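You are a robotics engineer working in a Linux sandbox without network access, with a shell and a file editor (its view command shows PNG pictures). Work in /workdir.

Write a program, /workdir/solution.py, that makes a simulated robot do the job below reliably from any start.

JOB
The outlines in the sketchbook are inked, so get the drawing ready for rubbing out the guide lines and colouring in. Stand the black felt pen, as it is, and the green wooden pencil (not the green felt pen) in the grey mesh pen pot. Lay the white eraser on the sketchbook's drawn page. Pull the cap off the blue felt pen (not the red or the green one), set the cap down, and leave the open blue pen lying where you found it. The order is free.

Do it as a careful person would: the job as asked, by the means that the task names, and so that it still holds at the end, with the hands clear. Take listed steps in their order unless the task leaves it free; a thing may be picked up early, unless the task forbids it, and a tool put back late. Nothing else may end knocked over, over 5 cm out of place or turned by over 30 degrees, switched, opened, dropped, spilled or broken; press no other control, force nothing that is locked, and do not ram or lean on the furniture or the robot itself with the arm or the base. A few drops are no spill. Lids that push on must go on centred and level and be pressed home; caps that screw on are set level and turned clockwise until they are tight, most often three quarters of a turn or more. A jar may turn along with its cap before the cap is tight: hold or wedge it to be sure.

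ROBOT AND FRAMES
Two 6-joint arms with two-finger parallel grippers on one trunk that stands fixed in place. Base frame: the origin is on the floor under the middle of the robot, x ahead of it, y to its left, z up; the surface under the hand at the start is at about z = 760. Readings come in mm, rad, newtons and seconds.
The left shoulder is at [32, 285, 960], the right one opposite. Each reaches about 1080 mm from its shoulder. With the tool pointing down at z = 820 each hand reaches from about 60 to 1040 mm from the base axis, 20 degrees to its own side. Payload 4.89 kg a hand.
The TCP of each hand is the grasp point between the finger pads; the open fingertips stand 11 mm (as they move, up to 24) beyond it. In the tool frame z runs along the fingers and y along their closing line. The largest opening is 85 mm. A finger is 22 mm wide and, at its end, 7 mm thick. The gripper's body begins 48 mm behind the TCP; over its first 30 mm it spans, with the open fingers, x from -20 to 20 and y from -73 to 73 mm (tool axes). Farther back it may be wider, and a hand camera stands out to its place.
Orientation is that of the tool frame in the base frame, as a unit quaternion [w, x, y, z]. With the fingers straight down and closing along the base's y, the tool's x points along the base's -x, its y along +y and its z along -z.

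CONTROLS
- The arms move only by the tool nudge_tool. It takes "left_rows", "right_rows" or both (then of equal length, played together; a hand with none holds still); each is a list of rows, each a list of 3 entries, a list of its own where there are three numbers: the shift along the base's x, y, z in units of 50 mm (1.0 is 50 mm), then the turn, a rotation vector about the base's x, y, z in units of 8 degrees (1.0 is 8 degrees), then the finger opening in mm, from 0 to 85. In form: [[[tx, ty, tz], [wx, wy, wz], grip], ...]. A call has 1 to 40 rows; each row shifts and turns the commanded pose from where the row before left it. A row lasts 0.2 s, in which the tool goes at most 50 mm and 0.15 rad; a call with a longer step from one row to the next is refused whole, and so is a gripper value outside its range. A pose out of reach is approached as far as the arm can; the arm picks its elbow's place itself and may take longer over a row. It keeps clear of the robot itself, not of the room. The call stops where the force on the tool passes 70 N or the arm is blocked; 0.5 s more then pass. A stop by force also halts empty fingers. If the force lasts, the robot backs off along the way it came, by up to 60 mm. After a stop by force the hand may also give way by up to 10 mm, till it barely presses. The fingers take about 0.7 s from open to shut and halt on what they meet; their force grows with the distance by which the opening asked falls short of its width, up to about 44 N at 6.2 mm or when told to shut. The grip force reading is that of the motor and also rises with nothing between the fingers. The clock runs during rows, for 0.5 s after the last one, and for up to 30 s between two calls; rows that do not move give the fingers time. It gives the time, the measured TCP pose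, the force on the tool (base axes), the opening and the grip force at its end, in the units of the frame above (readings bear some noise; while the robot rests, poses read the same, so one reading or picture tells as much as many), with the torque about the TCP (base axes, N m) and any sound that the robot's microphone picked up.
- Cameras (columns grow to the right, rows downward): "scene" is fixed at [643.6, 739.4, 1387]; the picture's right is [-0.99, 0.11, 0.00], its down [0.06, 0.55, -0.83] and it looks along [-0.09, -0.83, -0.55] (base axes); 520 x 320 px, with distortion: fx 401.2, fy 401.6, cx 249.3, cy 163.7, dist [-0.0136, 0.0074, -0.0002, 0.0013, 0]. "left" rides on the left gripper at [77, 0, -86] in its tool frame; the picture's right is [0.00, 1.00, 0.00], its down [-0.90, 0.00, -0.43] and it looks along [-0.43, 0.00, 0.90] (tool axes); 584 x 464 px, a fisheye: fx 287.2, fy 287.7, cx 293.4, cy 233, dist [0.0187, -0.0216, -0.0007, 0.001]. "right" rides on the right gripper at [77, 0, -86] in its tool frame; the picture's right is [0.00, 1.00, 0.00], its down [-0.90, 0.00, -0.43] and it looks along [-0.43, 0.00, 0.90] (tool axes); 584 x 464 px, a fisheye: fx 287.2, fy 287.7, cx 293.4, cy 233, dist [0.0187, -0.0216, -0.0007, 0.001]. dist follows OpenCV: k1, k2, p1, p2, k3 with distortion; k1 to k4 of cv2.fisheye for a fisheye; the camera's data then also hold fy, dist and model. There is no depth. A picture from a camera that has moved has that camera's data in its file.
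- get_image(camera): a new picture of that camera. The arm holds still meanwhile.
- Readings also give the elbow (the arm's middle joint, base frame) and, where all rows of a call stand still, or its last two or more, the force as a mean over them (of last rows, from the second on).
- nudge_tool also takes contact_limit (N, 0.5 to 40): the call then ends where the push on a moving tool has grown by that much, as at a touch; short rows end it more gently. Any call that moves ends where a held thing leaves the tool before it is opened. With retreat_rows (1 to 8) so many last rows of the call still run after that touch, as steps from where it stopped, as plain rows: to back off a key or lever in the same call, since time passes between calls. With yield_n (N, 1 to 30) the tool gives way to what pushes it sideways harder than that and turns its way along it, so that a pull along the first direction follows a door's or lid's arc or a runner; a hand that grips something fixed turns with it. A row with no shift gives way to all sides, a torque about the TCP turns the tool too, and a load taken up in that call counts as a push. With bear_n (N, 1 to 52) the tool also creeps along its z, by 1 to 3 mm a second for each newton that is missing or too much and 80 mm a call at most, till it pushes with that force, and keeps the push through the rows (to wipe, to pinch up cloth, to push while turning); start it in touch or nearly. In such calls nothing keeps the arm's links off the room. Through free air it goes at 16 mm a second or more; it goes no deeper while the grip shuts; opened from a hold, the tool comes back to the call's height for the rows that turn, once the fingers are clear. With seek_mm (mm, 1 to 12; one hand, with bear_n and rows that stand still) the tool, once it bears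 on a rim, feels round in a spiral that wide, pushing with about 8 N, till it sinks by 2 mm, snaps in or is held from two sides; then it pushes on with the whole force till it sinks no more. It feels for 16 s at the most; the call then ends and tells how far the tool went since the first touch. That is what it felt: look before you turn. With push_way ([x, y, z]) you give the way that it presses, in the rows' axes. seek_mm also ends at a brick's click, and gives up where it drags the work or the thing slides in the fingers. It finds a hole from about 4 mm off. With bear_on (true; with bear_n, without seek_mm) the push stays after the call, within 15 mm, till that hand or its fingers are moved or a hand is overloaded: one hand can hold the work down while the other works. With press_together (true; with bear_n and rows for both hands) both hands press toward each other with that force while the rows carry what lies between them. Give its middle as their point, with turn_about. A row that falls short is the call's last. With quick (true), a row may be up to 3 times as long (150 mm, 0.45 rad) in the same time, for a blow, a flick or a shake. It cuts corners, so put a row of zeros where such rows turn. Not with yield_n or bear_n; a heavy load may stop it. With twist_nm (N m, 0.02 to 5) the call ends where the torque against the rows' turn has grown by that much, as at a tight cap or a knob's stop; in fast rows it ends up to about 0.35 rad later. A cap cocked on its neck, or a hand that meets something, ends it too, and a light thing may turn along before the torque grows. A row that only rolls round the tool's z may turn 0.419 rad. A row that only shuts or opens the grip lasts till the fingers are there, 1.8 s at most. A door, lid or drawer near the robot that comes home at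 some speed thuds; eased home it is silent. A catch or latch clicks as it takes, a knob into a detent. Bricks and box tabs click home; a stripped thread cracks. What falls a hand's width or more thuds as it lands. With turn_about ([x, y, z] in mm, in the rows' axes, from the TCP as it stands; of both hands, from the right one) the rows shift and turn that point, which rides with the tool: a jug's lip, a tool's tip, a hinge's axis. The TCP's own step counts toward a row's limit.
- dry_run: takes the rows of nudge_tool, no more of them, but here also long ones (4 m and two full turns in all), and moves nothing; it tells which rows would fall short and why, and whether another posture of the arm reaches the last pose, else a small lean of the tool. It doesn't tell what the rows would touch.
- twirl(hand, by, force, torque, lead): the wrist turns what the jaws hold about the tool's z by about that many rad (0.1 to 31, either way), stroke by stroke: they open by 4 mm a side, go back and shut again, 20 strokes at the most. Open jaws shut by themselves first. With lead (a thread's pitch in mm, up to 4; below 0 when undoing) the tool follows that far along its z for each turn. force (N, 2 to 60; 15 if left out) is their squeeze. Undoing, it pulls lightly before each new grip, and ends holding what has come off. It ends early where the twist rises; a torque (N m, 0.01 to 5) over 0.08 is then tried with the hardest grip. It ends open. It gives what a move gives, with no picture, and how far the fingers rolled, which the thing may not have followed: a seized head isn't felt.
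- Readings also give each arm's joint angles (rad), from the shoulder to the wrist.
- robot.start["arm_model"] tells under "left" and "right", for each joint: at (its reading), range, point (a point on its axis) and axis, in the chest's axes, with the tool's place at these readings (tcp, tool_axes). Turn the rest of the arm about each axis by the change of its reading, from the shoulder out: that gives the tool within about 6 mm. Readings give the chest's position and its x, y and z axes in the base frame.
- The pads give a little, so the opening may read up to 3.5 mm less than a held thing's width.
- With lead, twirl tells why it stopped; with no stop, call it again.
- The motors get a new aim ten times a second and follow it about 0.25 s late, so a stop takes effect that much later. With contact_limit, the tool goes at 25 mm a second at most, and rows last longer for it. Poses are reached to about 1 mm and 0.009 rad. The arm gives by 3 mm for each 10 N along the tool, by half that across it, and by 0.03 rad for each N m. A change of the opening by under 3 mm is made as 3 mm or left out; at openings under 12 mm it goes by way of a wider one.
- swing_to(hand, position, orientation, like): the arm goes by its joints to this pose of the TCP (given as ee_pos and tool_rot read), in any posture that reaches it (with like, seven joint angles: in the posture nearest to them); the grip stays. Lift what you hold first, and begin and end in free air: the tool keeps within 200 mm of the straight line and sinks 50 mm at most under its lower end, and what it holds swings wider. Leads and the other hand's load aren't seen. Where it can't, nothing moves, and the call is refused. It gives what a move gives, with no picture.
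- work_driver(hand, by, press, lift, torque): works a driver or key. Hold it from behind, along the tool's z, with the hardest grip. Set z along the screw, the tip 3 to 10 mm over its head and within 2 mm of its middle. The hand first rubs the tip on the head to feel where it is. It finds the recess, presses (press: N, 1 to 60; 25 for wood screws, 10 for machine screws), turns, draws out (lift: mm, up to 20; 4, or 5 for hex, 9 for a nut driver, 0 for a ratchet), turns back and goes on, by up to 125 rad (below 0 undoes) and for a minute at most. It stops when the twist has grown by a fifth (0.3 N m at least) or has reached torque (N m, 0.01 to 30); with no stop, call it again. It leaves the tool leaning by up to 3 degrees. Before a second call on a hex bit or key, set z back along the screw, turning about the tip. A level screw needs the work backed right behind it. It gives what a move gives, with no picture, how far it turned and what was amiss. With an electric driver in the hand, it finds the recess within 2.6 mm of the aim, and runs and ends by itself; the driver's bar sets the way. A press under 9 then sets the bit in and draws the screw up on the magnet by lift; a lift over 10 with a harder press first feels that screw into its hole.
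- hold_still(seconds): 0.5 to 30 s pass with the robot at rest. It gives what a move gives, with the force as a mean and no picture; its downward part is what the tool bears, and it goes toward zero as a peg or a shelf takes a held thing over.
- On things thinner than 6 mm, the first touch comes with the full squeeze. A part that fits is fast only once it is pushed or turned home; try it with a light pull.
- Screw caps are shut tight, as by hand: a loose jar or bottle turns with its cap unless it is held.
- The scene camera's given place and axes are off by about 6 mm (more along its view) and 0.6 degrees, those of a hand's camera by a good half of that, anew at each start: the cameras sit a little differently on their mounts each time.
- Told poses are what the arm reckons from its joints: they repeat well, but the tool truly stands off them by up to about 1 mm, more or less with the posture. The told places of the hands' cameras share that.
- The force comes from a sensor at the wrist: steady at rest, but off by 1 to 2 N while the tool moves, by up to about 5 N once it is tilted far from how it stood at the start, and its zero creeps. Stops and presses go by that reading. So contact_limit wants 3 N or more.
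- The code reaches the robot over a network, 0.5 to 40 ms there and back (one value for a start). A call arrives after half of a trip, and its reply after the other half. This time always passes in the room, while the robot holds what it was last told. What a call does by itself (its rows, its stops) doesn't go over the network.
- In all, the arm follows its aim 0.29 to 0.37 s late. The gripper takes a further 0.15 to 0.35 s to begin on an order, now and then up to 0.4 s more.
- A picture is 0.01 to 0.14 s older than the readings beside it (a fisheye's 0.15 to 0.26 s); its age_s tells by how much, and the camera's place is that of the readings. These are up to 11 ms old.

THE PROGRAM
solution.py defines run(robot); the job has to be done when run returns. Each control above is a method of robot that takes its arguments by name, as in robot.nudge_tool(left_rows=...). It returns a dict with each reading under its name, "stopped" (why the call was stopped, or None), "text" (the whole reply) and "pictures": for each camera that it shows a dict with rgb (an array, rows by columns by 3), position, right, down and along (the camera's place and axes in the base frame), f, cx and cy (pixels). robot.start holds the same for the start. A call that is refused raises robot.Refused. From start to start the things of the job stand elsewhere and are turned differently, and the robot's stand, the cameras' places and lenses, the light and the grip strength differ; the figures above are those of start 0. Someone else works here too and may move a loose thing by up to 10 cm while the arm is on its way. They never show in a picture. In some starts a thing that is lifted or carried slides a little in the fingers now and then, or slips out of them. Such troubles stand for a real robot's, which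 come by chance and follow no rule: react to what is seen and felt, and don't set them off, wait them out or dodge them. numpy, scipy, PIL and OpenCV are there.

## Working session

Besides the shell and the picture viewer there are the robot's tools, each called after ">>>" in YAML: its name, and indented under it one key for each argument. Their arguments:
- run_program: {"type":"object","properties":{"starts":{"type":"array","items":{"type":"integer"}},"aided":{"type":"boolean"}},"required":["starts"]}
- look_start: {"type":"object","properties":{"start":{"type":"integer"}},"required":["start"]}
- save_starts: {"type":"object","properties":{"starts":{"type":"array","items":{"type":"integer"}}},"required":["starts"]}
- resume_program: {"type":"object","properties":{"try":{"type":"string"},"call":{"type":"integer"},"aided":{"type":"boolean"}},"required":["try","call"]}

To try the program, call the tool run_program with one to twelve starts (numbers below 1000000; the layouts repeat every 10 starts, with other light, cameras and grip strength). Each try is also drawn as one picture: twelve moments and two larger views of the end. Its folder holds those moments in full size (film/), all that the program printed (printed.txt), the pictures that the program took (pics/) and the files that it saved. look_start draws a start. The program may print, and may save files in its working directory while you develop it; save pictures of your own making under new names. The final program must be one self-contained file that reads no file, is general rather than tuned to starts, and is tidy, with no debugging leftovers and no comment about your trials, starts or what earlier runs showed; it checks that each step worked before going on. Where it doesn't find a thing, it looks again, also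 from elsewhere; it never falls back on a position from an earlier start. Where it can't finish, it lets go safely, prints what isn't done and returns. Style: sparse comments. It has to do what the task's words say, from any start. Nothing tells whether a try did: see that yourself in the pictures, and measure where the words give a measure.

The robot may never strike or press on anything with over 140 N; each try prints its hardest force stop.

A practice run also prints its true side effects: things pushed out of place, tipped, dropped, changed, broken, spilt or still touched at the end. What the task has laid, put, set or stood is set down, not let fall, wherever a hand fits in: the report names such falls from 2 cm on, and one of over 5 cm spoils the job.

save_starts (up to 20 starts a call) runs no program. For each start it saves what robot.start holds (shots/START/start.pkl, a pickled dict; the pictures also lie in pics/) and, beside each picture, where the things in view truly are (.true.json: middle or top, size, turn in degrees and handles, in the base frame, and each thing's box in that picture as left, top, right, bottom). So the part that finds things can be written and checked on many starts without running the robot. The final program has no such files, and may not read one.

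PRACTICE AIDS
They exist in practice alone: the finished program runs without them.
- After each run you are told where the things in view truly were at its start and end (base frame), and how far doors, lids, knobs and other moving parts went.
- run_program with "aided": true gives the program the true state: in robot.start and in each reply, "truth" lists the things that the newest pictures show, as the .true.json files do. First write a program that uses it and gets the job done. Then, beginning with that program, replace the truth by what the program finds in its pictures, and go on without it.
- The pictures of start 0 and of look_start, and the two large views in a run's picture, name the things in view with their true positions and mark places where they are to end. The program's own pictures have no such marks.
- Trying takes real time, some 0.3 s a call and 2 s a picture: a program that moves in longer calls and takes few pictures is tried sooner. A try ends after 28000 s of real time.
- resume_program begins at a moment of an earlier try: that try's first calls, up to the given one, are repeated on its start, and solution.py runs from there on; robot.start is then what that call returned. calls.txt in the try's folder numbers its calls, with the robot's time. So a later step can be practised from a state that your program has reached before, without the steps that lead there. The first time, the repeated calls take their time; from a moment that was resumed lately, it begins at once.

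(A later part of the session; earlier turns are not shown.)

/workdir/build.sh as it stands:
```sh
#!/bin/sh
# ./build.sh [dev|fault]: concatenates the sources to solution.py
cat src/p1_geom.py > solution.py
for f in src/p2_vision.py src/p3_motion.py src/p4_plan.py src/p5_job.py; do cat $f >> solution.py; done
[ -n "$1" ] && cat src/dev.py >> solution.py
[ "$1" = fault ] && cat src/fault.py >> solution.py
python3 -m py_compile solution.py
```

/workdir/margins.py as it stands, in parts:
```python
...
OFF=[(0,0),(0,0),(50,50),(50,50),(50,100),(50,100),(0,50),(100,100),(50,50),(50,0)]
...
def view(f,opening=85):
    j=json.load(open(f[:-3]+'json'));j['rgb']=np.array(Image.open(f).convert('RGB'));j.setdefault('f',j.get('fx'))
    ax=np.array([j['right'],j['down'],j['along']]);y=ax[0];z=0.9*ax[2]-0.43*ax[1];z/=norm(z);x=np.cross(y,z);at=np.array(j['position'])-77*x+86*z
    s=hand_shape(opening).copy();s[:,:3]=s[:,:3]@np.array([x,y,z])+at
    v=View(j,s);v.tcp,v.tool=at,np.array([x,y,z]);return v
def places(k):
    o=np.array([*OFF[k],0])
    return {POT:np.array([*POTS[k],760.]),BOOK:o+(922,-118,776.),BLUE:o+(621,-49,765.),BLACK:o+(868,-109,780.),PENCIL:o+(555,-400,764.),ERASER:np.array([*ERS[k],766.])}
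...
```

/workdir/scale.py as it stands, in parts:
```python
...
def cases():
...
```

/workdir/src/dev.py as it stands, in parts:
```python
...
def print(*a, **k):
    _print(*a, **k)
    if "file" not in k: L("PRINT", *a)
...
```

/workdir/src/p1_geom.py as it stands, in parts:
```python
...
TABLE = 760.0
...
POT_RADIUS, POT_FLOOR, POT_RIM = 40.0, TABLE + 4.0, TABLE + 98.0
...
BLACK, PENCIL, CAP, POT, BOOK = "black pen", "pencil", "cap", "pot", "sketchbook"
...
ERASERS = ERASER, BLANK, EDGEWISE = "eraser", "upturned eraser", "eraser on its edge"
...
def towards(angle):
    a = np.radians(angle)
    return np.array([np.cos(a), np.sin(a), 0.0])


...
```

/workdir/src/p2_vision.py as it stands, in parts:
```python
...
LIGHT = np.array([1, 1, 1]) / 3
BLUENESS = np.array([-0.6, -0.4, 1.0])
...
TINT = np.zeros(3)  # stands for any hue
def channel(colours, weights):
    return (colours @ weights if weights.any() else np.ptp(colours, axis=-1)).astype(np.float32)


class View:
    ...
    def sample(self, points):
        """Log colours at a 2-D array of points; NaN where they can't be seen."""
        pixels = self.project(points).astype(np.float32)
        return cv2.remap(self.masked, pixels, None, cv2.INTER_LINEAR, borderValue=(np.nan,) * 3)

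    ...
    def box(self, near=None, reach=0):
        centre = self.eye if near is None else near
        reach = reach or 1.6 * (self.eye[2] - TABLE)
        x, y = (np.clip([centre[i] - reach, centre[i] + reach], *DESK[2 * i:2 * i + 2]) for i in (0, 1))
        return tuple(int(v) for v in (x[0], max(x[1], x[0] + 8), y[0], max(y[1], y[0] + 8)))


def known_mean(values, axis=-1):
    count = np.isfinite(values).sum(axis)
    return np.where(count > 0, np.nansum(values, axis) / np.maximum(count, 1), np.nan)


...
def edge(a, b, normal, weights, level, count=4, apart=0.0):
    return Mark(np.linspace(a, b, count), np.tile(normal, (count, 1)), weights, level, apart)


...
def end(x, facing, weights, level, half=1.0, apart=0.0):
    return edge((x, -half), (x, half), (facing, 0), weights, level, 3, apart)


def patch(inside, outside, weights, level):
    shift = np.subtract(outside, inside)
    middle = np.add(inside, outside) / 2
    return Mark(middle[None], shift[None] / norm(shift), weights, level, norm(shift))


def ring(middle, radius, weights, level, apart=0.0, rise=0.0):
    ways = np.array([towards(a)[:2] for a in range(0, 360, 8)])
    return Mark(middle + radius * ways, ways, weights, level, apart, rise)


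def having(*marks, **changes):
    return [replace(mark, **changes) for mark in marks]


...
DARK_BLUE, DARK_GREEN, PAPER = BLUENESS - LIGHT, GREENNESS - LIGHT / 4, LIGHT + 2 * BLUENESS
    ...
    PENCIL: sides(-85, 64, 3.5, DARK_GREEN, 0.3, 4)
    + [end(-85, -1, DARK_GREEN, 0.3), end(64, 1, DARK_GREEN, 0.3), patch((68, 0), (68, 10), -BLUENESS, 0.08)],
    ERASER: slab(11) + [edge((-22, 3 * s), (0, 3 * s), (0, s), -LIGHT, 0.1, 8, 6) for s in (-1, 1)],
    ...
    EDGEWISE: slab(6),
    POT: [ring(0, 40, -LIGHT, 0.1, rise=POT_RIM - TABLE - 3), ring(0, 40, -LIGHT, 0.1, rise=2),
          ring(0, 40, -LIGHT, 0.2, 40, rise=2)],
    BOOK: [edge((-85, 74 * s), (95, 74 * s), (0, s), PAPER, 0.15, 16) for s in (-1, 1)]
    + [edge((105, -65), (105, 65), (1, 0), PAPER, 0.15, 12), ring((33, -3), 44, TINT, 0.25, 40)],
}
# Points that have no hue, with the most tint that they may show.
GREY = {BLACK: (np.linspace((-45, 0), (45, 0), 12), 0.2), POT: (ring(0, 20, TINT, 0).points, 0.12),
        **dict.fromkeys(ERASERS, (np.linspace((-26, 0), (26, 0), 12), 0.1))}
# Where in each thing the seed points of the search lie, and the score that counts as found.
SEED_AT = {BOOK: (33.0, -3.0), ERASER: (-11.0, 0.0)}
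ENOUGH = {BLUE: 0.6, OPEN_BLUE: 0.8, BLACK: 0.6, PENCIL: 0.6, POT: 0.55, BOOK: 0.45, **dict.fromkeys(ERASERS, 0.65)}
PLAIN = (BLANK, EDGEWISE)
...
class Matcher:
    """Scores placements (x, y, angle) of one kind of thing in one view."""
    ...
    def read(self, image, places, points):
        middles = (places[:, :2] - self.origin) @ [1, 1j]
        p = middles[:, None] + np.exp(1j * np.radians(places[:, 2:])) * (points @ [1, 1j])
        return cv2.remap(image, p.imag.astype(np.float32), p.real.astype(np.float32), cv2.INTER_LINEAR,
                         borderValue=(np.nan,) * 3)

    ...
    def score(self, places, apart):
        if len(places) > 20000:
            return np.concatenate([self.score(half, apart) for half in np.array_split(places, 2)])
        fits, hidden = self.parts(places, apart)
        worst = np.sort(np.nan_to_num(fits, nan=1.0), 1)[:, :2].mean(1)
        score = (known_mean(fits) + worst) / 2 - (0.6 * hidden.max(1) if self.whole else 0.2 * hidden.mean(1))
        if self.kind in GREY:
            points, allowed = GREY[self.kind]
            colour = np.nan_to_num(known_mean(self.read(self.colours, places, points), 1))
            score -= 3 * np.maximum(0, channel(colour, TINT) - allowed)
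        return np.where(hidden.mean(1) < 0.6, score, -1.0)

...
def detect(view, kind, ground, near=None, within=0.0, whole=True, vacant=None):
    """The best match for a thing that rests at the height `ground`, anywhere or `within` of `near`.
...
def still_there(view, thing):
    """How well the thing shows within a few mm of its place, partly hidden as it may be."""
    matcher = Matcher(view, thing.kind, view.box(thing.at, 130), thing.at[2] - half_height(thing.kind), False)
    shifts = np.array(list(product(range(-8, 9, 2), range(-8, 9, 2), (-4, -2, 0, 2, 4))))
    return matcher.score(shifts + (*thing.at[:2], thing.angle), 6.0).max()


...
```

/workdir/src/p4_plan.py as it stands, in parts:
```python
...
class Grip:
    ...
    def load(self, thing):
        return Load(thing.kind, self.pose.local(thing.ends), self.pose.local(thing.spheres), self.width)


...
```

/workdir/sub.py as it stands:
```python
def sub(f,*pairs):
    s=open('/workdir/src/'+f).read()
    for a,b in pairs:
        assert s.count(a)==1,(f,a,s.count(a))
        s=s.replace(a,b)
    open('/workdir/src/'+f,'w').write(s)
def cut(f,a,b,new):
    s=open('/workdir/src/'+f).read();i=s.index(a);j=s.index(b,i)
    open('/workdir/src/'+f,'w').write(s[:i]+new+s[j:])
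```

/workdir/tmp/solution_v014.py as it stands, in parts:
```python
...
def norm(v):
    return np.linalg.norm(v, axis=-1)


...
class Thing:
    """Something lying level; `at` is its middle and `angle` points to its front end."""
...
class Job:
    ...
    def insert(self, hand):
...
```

View /workdir/tmp/m.png

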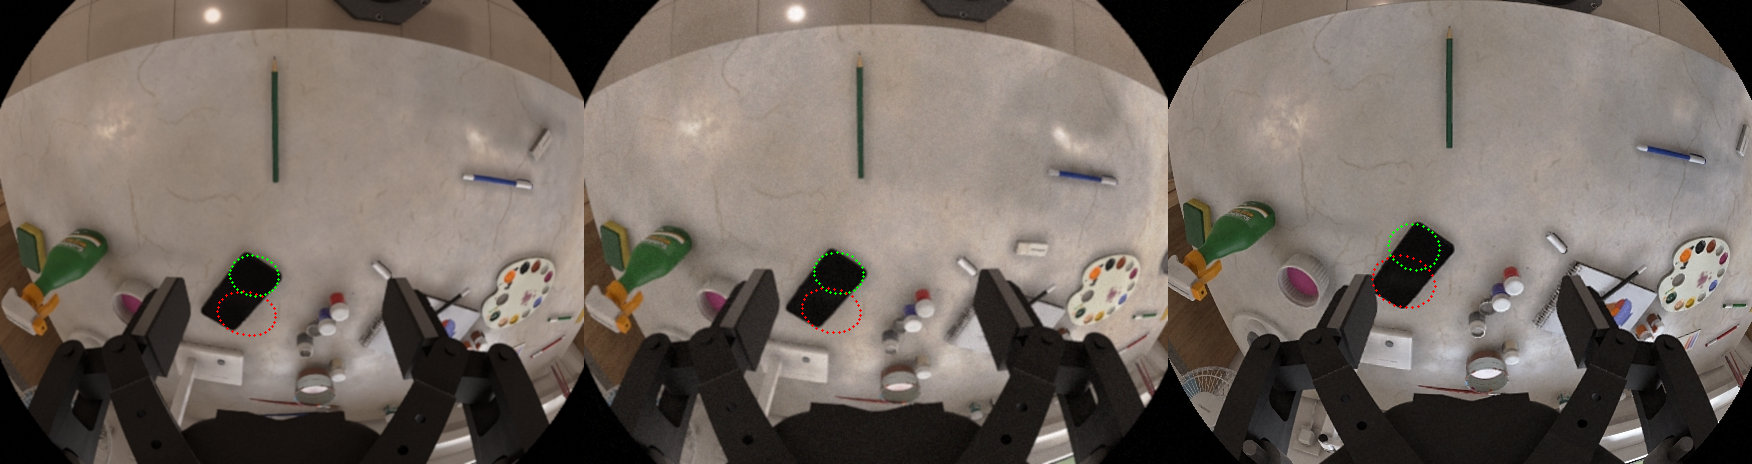

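```bash
cd /workdir && export PYTHONPATH=$PYTHONPATH:/workdir && cp -r src src_v014 && python3 - <<'EOF'
from margins import *
C=[c for c in pickle.load(open('tmp/cases.pkl','rb')) if c[2]==POT]
def light(v,at):
    m=Matcher(v,POT,v.box(at,130),TABLE,True);c=known_mean(m.read(m.colours,np.array([[*at[:2],0]]),GREY[POT][0]),1)[0];return c@LIGHT,np.ptp(c)
L=np.array([light(view(c[1]),c[4]) for c in C]);print('close',np.percentile(L,[0,5,50,95,100],axis=0).T.round(2))
L=[];P=[]
for r in sorted(glob.glob('runs/01[0146]_*')):
    k=int(r.split('start')[1])%10;best=[]
    for f in sorted(glob.glob(r+'/pics/*.png'))[3:8]:
        v=view(f);t=detect(v,POT,TABLE,places(k)[POT],20)
        if t and t.score>0.4: L.append(light(v,t.at));best.append(t.score)
        if f.endswith('002_right.png'): P.append(light(v,np.array([791+OFF[k][0]-0.,-420+OFF[k][1],760])))
    print(r[5:],round(max(best,default=0),2),end='; ')
print();print('survey',np.percentile(L,[0,5,50,95,100],axis=0).T.round(2));print('phone',np.nanpercentile(P,[0,5,50,95,100],axis=0).T.round(2))
EOF
```

```text
close [[-0.75 -0.67 -0.49 -0.32 -0.26]
 [ 0.02  0.03  0.05  0.09  0.12]]
010_start100 0.89; 010_start101 0.93; 010_start102 0.93; 010_start103 0.76; 010_start104 0.95; 010_start105 0.79; 010_start106 0.91; 010_start107 0.91; 010_start108 0.86; 010_start109 0.91; 011_start190358 0.87; 011_start208472 0.92; 011_start31785 0.83; 011_start333330 0.92; 011_start450064 0.94; 011_start5120 0.9; 011_start64019 0.92; 011_start6427 0.86; 011_start712347 0.91; 011_start73341 0.92; 011_start877206 0.9; 011_start9913 0.78; 014_start129906 0.89; 014_start260442 0.94; 014_start38865 0.89; 014_start402979 0.88; 014_start48210 0.89; 014_start5120 0.89; 014_start55328 0.86; 014_start604184 0.94; 014_start774017 0.92; 014_start7753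 0.81; 014_start816540 0.88; 014_start91731 0.89; 016_start14402 0.93; 016_start23570 0.9; 016_start283059 0.89; 016_start356125 0.76; 016_start470311 0.93; 016_start537763 0.8; 016_start62237 0.87; 016_start681921 0.9; 016_start748886 0.9; 016_start8802 0.93; 016_start90014 0.93; 016_start915548 0.86; 
survey [[-0.7  -0.6  -0.46 -0.34 -0.28]
 [ 0.02  0.03  0.05  0.08  0.11]]
phone [[-2.16 -2.13 -1.77 -1.58 -1.37]
 [ 0.    0.01  0.03  0.06  0.08]]
```

```bash
cd /workdir && export PYTHONPATH=$PYTHONPATH:/workdir && python3 - <<'EOF'
from sub import *
sub('p2_vision.py',
("""    + [end(-85, -1, DARK_GREEN, 0.3), end(64, 1, DARK_GREEN, 0.3), patch((68, 0), (68, 10), -BLUENESS, 0.08)],""",
"""    + having(end(-85, -1, DARK_GREEN, 0.3), end(64, 1, DARK_GREEN, 0.3), apart=9)
    + [patch((68, 0), (68, 10), -BLUENESS, 0.08)],"""),
("""    POT: [ring(0, 40, -LIGHT, 0.1, rise=POT_RIM - TABLE - 3), ring(0, 40, -LIGHT, 0.1, rise=2),""",
"""    POT: [ring(0, 41, -LIGHT, 0.1, 7, rise=POT_RIM - TABLE - 3), ring(0, 40.5, -LIGHT, 0.1, rise=2),"""),
("""    BOOK: [edge((-85, 74 * s), (95, 74 * s), (0, s), PAPER, 0.15, 16) for s in (-1, 1)]
    + [edge((105, -65), (105, 65), (1, 0), PAPER, 0.15, 12), ring((33, -3), 44, TINT, 0.25, 40)],""",
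"""    BOOK: [edge((-85, 74 * s), (95, 74 * s), (0, s), PAPER, 0.15, 16, 8) for s in (-1, 1)]
    + [edge((105, -65), (105, 65), (1, 0), PAPER, 0.15, 12, 8), ring((33, -3), 44, TINT, 0.25, 40)],"""),
("""# Points that have no hue, with the most tint that they may show.
GREY = {BLACK: (np.linspace((-45, 0), (45, 0), 12), 0.2), POT: (ring(0, 20, TINT, 0).points, 0.12),
        **dict.fromkeys(ERASERS, (np.linspace((-26, 0), (26, 0), 12), 0.1))}""",
"""# Points that have no hue, with the most tint and the least light that they may show.
GREY = {BLACK: (np.linspace((-45, 0), (45, 0), 12), 0.2, -np.inf), POT: (ring(0, 20, TINT, 0).points, 0.15, -1.0),
        **dict.fromkeys(ERASERS, (np.linspace((-26, 0), (26, 0), 12), 0.1, -1.0))}"""),
("""            points, allowed = GREY[self.kind]
""","""            points, tint, light = GREY[self.kind]
"""),
("""            score -= 3 * np.maximum(0, channel(colour, TINT) - allowed)
""","""            score -= 3 * np.maximum(0, channel(colour, TINT) - tint) + np.maximum(0, light - colour @ LIGHT)
"""))
EOF
./build.sh && time python3 scale.py pot,pencil,sketchbook,eraser
```

```text
eraser         n=47 enough 0.65 -6: 0.55 0.81 0.98 below 2 | +0: 0.87 0.94 0.98 below 0 | +6: 0.90 0.94 0.98 below 0  moved max 0.0 turn 0.0 err [ 2.6  5.  13.2]
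pencil         n=46 enough 0.6 -6: 0.72 0.77 0.95 below 0 | +0: 0.93 0.94 0.96 below 0 | +6: 0.80 0.89 0.95 below 0  moved max 4.0 turn 0.2 err [3.4 5.2 7.6]
pot            n=138 enough 0.55 -6: 0.54 0.64 0.86 below 2 | +0: 0.73 0.83 0.88 below 0 | +6: 0.75 0.78 0.89 below 0  moved max 4.0 turn 0.0 err [ 3.4  6.5 10.8]
sketchbook     n=138 enough 0.45 -6: 0.51 0.56 0.79 below 0 | +0: 0.51 0.58 0.79 below 0 | +6: 0.56 0.59 0.79 below 0  moved max 3.3 turn 1.5 err [ 3.9  7.  10.2]
real	0m36.114s
user	1m11.164s
sys	0m0.592s
```

```bash
cd /workdir && export PYTHONPATH=$PYTHONPATH:/workdir && python3 - <<'EOF'
from margins import *
C=[c for c in pickle.load(open('tmp/cases.pkl','rb')) if c[2]==BOOK][::23]
tiles=[]
for run,f,kind,p,at,ang in C[:6]:
    v=view(f);x,y=np.meshgrid(np.arange(-130,131,1.),np.arange(-100,101,1.))
    pts=at+x[...,None]*towards(ang)+y[...,None]*towards(ang+90)
    im=np.clip(np.nan_to_num(np.exp(v.sample(pts)))*150,0,255).astype(np.uint8);im=cv2.resize(im,None,fx=2,fy=2)
    for xx in (-110,-100,-90,-80): im[::6,(xx+130)*2]=(255,0,0)
    tiles.append(im)
Image.fromarray(np.vstack([np.hstack(tiles[:3]),np.hstack(tiles[3:])])).save('tmp/m.png')
EOF
```

```text
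(no output)
```

View /workdir/tmp/m.png

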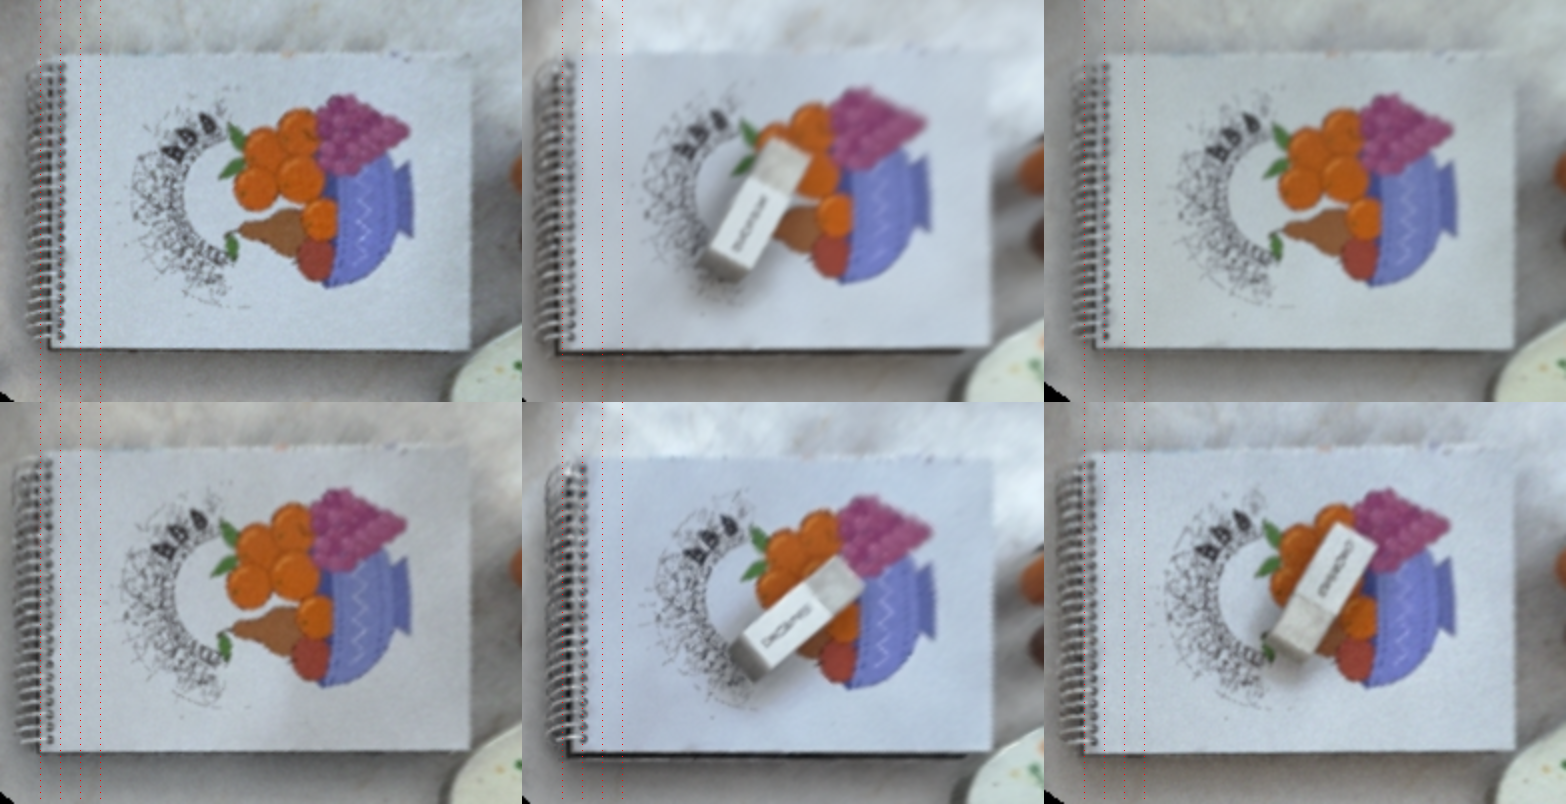

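```bash
cd /workdir && export PYTHONPATH=$PYTHONPATH:/workdir && python3 - <<'EOF'
from sub import *
sub('p2_vision.py',
("""    + [edge((105, -65), (105, 65), (1, 0), PAPER, 0.15, 12, 8), ring((33, -3), 44, TINT, 0.25, 40)],""",
"""    + [edge((105, -65), (105, 65), (1, 0), PAPER, 0.15, 12, 8), ring((33, -3), 44, TINT, 0.25, 40),
       edge((-96, -60), (-96, 60), (-1, 0), LIGHT, 0.15, 12, 24)],"""))
EOF
./build.sh && time python3 scale.py sketchbook && time python3 falses.py pot,sketchbook,pencil 014 016
```

```text
sketchbook     n=138 enough 0.45 -6: 0.54 0.59 0.81 below 0 | +0: 0.54 0.59 0.81 below 0 | +6: 0.56 0.61 0.80 below 0  moved max 4.0 turn 1.5 err [ 4.1  7.  11.3]
pot 0.55 144 [0.39 0.53] 0.58@90014/002_right[952.0, -239.0] 0.58@356125/002_right[940.0, -237.0] 0.58@402979/004_right[904.0, -92.0] 0.57@283059/004_right[899.0, -92.0] 0.56@260442/004_right[904.0, -55.0]
sketchbook 0.45 144 [-0.2   0.27] 0.35@748886/011_left[757.0, 534.0] 0.34@470311/007_left[740.0, 588.0] 0.33@774017/011_left[848.0, 571.0] 0.32@91731/011_left[769.0, 477.0] 0.31@8802/011_left[803.0, 526.0]
pencil 0.6 144 [0.19 0.42] 0.51@23570/004_right[984.0, 370.0] 0.50@48210/004_right[987.0, 370.0] 0.50@816540/004_right[974.0, 361.0] 0.48@8802/013_left[1034.0, 416.0] 0.47@7753/013_left[1033.0, 438.0]
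real	0m26.524s
user	0m52.387s
sys	0m0.316s

real	2m46.388s
user	5m21.980s
sys	0m6.661s
```

```bash
cd /workdir && export PYTHONPATH=$PYTHONPATH:/workdir && python3 - <<'EOF'
from sub import *
sub('p2_vision.py',("POT: 0.55, BOOK","POT: 0.6, BOOK"))
EOF
./build.sh; grep -n "def view" -A12 src/p3_motion.py; cp tmp/solution_v014.py tmp/old14.py; cat > potins.py <<'EOF'
from margins import *
sys.path.insert(0,'tmp');import old14, solution as new
from multiprocessing import Pool
def one(c):
    f,k,at=c;v=view(f,10);out=[]
    for M in (old14,new):
        s=M.still_there(v,Thing(POT,at,0.))
        t=M.detect(v,POT,TABLE,at,130,False)
        away=[M.still_there(v,Thing(POT,at+d*towards(a),0.)) for d in (25,50) for a in range(0,360,90)]
        out.append((s,t.score,norm(t.at-at),max(away[:4]),max(away[4:])))
    return out
if __name__=='__main__':
    cv2.setNumThreads(1);C=[]
    for r in sorted(glob.glob('runs/01[46]_*')):
        k=int(r.split('start')[1])%10;p=places(k)[POT]
        for f in sorted(glob.glob(r+'/pics/*.png'))[8:]:
            j=json.load(open(f[:-3]+'json'));ax=np.array([j['right'],j['down'],j['along']]);z=0.9*ax[2]-0.43*ax[1];z/=norm(z);x=np.cross(ax[0],z);at=np.array(j['position'])-77*x+86*z
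            if norm((at-p)[:2])<45 and at[2]<1030 and z[2]>-0.75: C.append((f,k,p,at[2]))
    print(len(C),np.percentile([c[3] for c in C],[0,25,50,75,100]))
    with Pool(2) as P: R=np.array(P.map(one,[c[:3] for c in C]))
    for hi in (1,0):
        I=[i for i,c in enumerate(C) if (c[3]>np.median([c[3] for c in C]))==hi]
        for j,n in enumerate(('old','new')):
            r=R[I,j];print('entry' if hi else 'down',n,'still',np.percentile(r[:,0],[0,10,50]).round(2),'detect',np.percentile(r[:,1],[0,10,50]).round(2),'off',np.sort(r[:,2])[-5:].round(),'at those',r[np.argsort(r[:,2])[-5:],1].round(2),'25mm',np.percentile(r[:,3],[50,90,100]).round(2),'50mm',np.percentile(r[:,4],[50,90,100]).round(2))
EOF
python3 potins.py
```

```text
124:    def view(self, hand):
125-        picture = self.robot.get_image(camera=hand)["pictures"][hand]
126-        return View(picture, joined([self.pose[hand].world(hand_shape(round(max(self.width(hand), 0)))),
127-                                     self.occupied(other(hand))]))
128-
129-    def row(self, hand, pose):
130-        at, axes = self.aim[hand]
131-        turn = Rotation.from_matrix(pose.axes @ axes.T).as_rotvec(degrees=True)
132-        self.aim[hand], self.pose[hand] = (pose.at, pose.axes), pose
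133-        return [((pose.at - at) / 50).tolist(), (turn / 8).tolist(), float(self.opening[hand])]
134-
135-    def play(self, hand, path, **options):
136-        """Runs through the poses, one a row, and tells why the arm stopped early, if it did."""
4 [ 899.18687577  901.27289199  956.84971768 1012.03680575 1012.95360907]
entry old still [0.36 0.4  0.55] detect [0.39 0.42 0.52] off [ 6. 21.] at those [0.64 0.39] 25mm [0.37 0.4  0.41] 50mm [0.17 0.22 0.23]
entry new still [0.35 0.4  0.58] detect [0.44 0.47 0.59] off [ 3. 12.] at those [0.74 0.44] 25mm [0.38 0.42 0.43] 50mm [0.17 0.24 0.25]
down old still [0.72 0.72 0.74] detect [0.61 0.62 0.66] off [ 6. 16.] at those [0.71 0.61] 25mm [0.58 0.58 0.58] 50mm [0.44 0.45 0.45]
down new still [0.79 0.79 0.79] detect [0.63 0.64 0.67] off [6. 7.] at those [0.71 0.63] 25mm [0.59 0.59 0.59] 50mm [0.44 0.45 0.45]
```

```bash
cd /workdir && export PYTHONPATH=$PYTHONPATH:/workdir && python3 - <<'EOF'
from margins import *
for r in ('runs/016_start8802','runs/016_start90014'):
    k=int(r.split('start')[1])%10;p=places(k)[POT]
    for f in sorted(glob.glob(r+'/pics/*.png'))[8:]:
        j=json.load(open(f[:-3]+'json'));ax=np.array([j['right'],j['down'],j['along']]);z=0.9*ax[2]-0.43*ax[1];z/=norm(z);x=np.cross(ax[0],z);at=np.array(j['position'])-77*x+86*z
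        if norm((at-p)[:2])<150: print(f[-13:],(at-p).round(),z.round(2))
EOF
```

```text
/056_left.png [ 20.  -5. 191.] [-0.  0. -1.]
080_right.png [ 18.   9. 234.] [ 0.54  0.31 -0.78]
083_right.png [  8.   2. 120.] [ 0.53  0.31 -0.79]
/089_left.png [ 20.  -6. 190.] [-0.  0. -1.]
/093_left.png [110. -65. 147.] [ 0.    0.01 -1.  ]
098_right.png [ 96. -58.  47.] [ 0.05  0.42 -0.91]
/104_left.png [113. -65. 147.] [-0. -0. -1.]
/106_left.png [ 91.  22. 147.] [-0.    0.01 -1.  ]
/109_left.png [101.  33.  56.] [-0.57  0.07 -0.82]
/132_left.png [ 20.  -6. 190.] [-0.  0. -1.]
/153_left.png [ 30.   5. 259.] [ 0.44  0.44 -0.79]
/155_left.png [ 21.  -4. 147.] [ 0.44  0.44 -0.79]
/159_left.png [ 20.  -7. 191.] [-0.  0. -1.]
/164_left.png [ 20.  -6. 191.] [-0.  0. -1.]
/170_left.png [ 20.  -6. 191.] [ 0. -0. -1.]
/055_left.png [ 16. -13. 190.] [-0. -0. -1.]
079_right.png [ 17.   5. 234.] [ 0.53  0.3  -0.79]
081_right.png [  5.  -1. 125.] [ 0.53  0.31 -0.79]
/088_left.png [ 18.  -8. 191.] [ 0.  0. -1.]
/096_left.png [144. -14.  56.] [ 0.09 -0.57 -0.82]
/124_left.png [ 17.  -8. 190.] [-0. -0. -1.]
/145_left.png [ 14.  21. 258.] [ 0.52  0.31 -0.79]
/147_left.png [  2.  15. 144.] [ 0.54  0.31 -0.79]
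/150_left.png [ 54.  56. 259.] [ 0.53  0.31 -0.79]
/157_left.png [ 58.  29. 191.] [-0.01  0.   -1.  ]
/159_left.png [ 17. -10. 191.] [-0. -0. -1.]
/161_left.png [  3. -20. 191.] [-0.  0. -1.]
/164_left.png [-46.  10. 186.] [ 0.33 -0.09 -0.94]
/166_left.png [-31.  47. 144.] [-0.01  0.01 -1.  ]
/169_left.png [-36. 103.  58.] [-0.13 -0.48 -0.87]
/175_left.png [ 16.  -9. 252.] [ 0.53  0.52 -0.67]
/177_left.png [  6. -19. 139.] [ 0.52  0.52 -0.67]
/181_left.png [ 18.  -8. 191.] [-0. -0. -1.]
/186_left.png [ 18.  -8. 191.] [-0.01 -0.   -1.  ]
/192_left.png [ 18.  -8. 191.] [-0.  0. -1.]
```

```bash
cd /workdir && export PYTHONPATH=$PYTHONPATH:/workdir && sed -i 's/and z\[2\]>-0.75/and z[2]>-0.85 and at[2]>870/' potins.py && python3 potins.py
```

```text
99 [ 876.33581426  900.57755325  993.23633679 1012.34240686 1019.83253886]
entry old still [0.36 0.7  0.78] detect [0.39 0.65 0.76] off [ 8.  9.  9.  9. 21.] at those [0.8  0.78 0.78 0.77 0.39] 25mm [0.38 0.45 0.48] 50mm [0.24 0.33 0.46]
entry new still [0.35 0.75 0.81] detect [0.44 0.72 0.79] off [ 8.  9.  9.  9. 12.] at those [0.81 0.79 0.77 0.83 0.44] 25mm [0.39 0.47 0.54] 50mm [0.24 0.34 0.44]
down old still [0.5  0.62 0.78] detect [0.51 0.55 0.72] off [15. 15. 16. 23. 52.] at those [0.55 0.53 0.61 0.55 0.57] 25mm [0.55 0.6  0.63] 50mm [0.37 0.49 0.55]
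down new still [0.51 0.66 0.81] detect [0.53 0.62 0.78] off [11. 11. 12. 13. 14.] at those [0.82 0.84 0.59 0.87 0.54] 25mm [0.54 0.61 0.62] 50mm [0.39 0.49 0.57]
```

```bash
cd /workdir && ./build.sh && diff tmp/solution_v014.py solution.py; awk 'length>120' solution.py | wc -l; cp solution.py tmp/solution_v017.py
```

```text
358c358,359
<     + [end(-85, -1, DARK_GREEN, 0.3), end(64, 1, DARK_GREEN, 0.3), patch((68, 0), (68, 10), -BLUENESS, 0.08)],
---
>     + having(end(-85, -1, DARK_GREEN, 0.3), end(64, 1, DARK_GREEN, 0.3), apart=9)
>     + [patch((68, 0), (68, 10), -BLUENESS, 0.08)],
362c363
<     POT: [ring(0, 40, -LIGHT, 0.1, rise=POT_RIM - TABLE - 3), ring(0, 40, -LIGHT, 0.1, rise=2),
---
>     POT: [ring(0, 41, -LIGHT, 0.1, 7, rise=POT_RIM - TABLE - 3), ring(0, 40.5, -LIGHT, 0.1, rise=2),
364,365c365,367
<     BOOK: [edge((-85, 74 * s), (95, 74 * s), (0, s), PAPER, 0.15, 16) for s in (-1, 1)]
<     + [edge((105, -65), (105, 65), (1, 0), PAPER, 0.15, 12), ring((33, -3), 44, TINT, 0.25, 40)],
---
>     BOOK: [edge((-85, 74 * s), (95, 74 * s), (0, s), PAPER, 0.15, 16, 8) for s in (-1, 1)]
>     + [edge((105, -65), (105, 65), (1, 0), PAPER, 0.15, 12, 8), ring((33, -3), 44, TINT, 0.25, 40),
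>        edge((-96, -60), (-96, 60), (-1, 0), LIGHT, 0.15, 12, 24)],
367,369c369,371
< # Points that have no hue, with the most tint that they may show.
< GREY = {BLACK: (np.linspace((-45, 0), (45, 0), 12), 0.2), POT: (ring(0, 20, TINT, 0).points, 0.12),
<         **dict.fromkeys(ERASERS, (np.linspace((-26, 0), (26, 0), 12), 0.1))}
---
> # Points that have no hue, with the most tint and the least light that they may show.
> GREY = {BLACK: (np.linspace((-45, 0), (45, 0), 12), 0.2, -np.inf), POT: (ring(0, 20, TINT, 0).points, 0.15, -1.0),
>         **dict.fromkeys(ERASERS, (np.linspace((-26, 0), (26, 0), 12), 0.1, -1.0))}
372c374
< ENOUGH = {BLUE: 0.6, OPEN_BLUE: 0.8, BLACK: 0.6, PENCIL: 0.6, POT: 0.55, BOOK: 0.45, **dict.fromkeys(ERASERS, 0.65)}
---
> ENOUGH = {BLUE: 0.6, OPEN_BLUE: 0.8, BLACK: 0.6, PENCIL: 0.6, POT: 0.6, BOOK: 0.45, **dict.fromkeys(ERASERS, 0.65)}
438c440
<             points, allowed = GREY[self.kind]
---
>             points, tint, light = GREY[self.kind]
440c442
<             score -= 3 * np.maximum(0, channel(colour, TINT) - allowed)
---
>             score -= 3 * np.maximum(0, channel(colour, TINT) - tint) + np.maximum(0, light - colour @ LIGHT)
0
```

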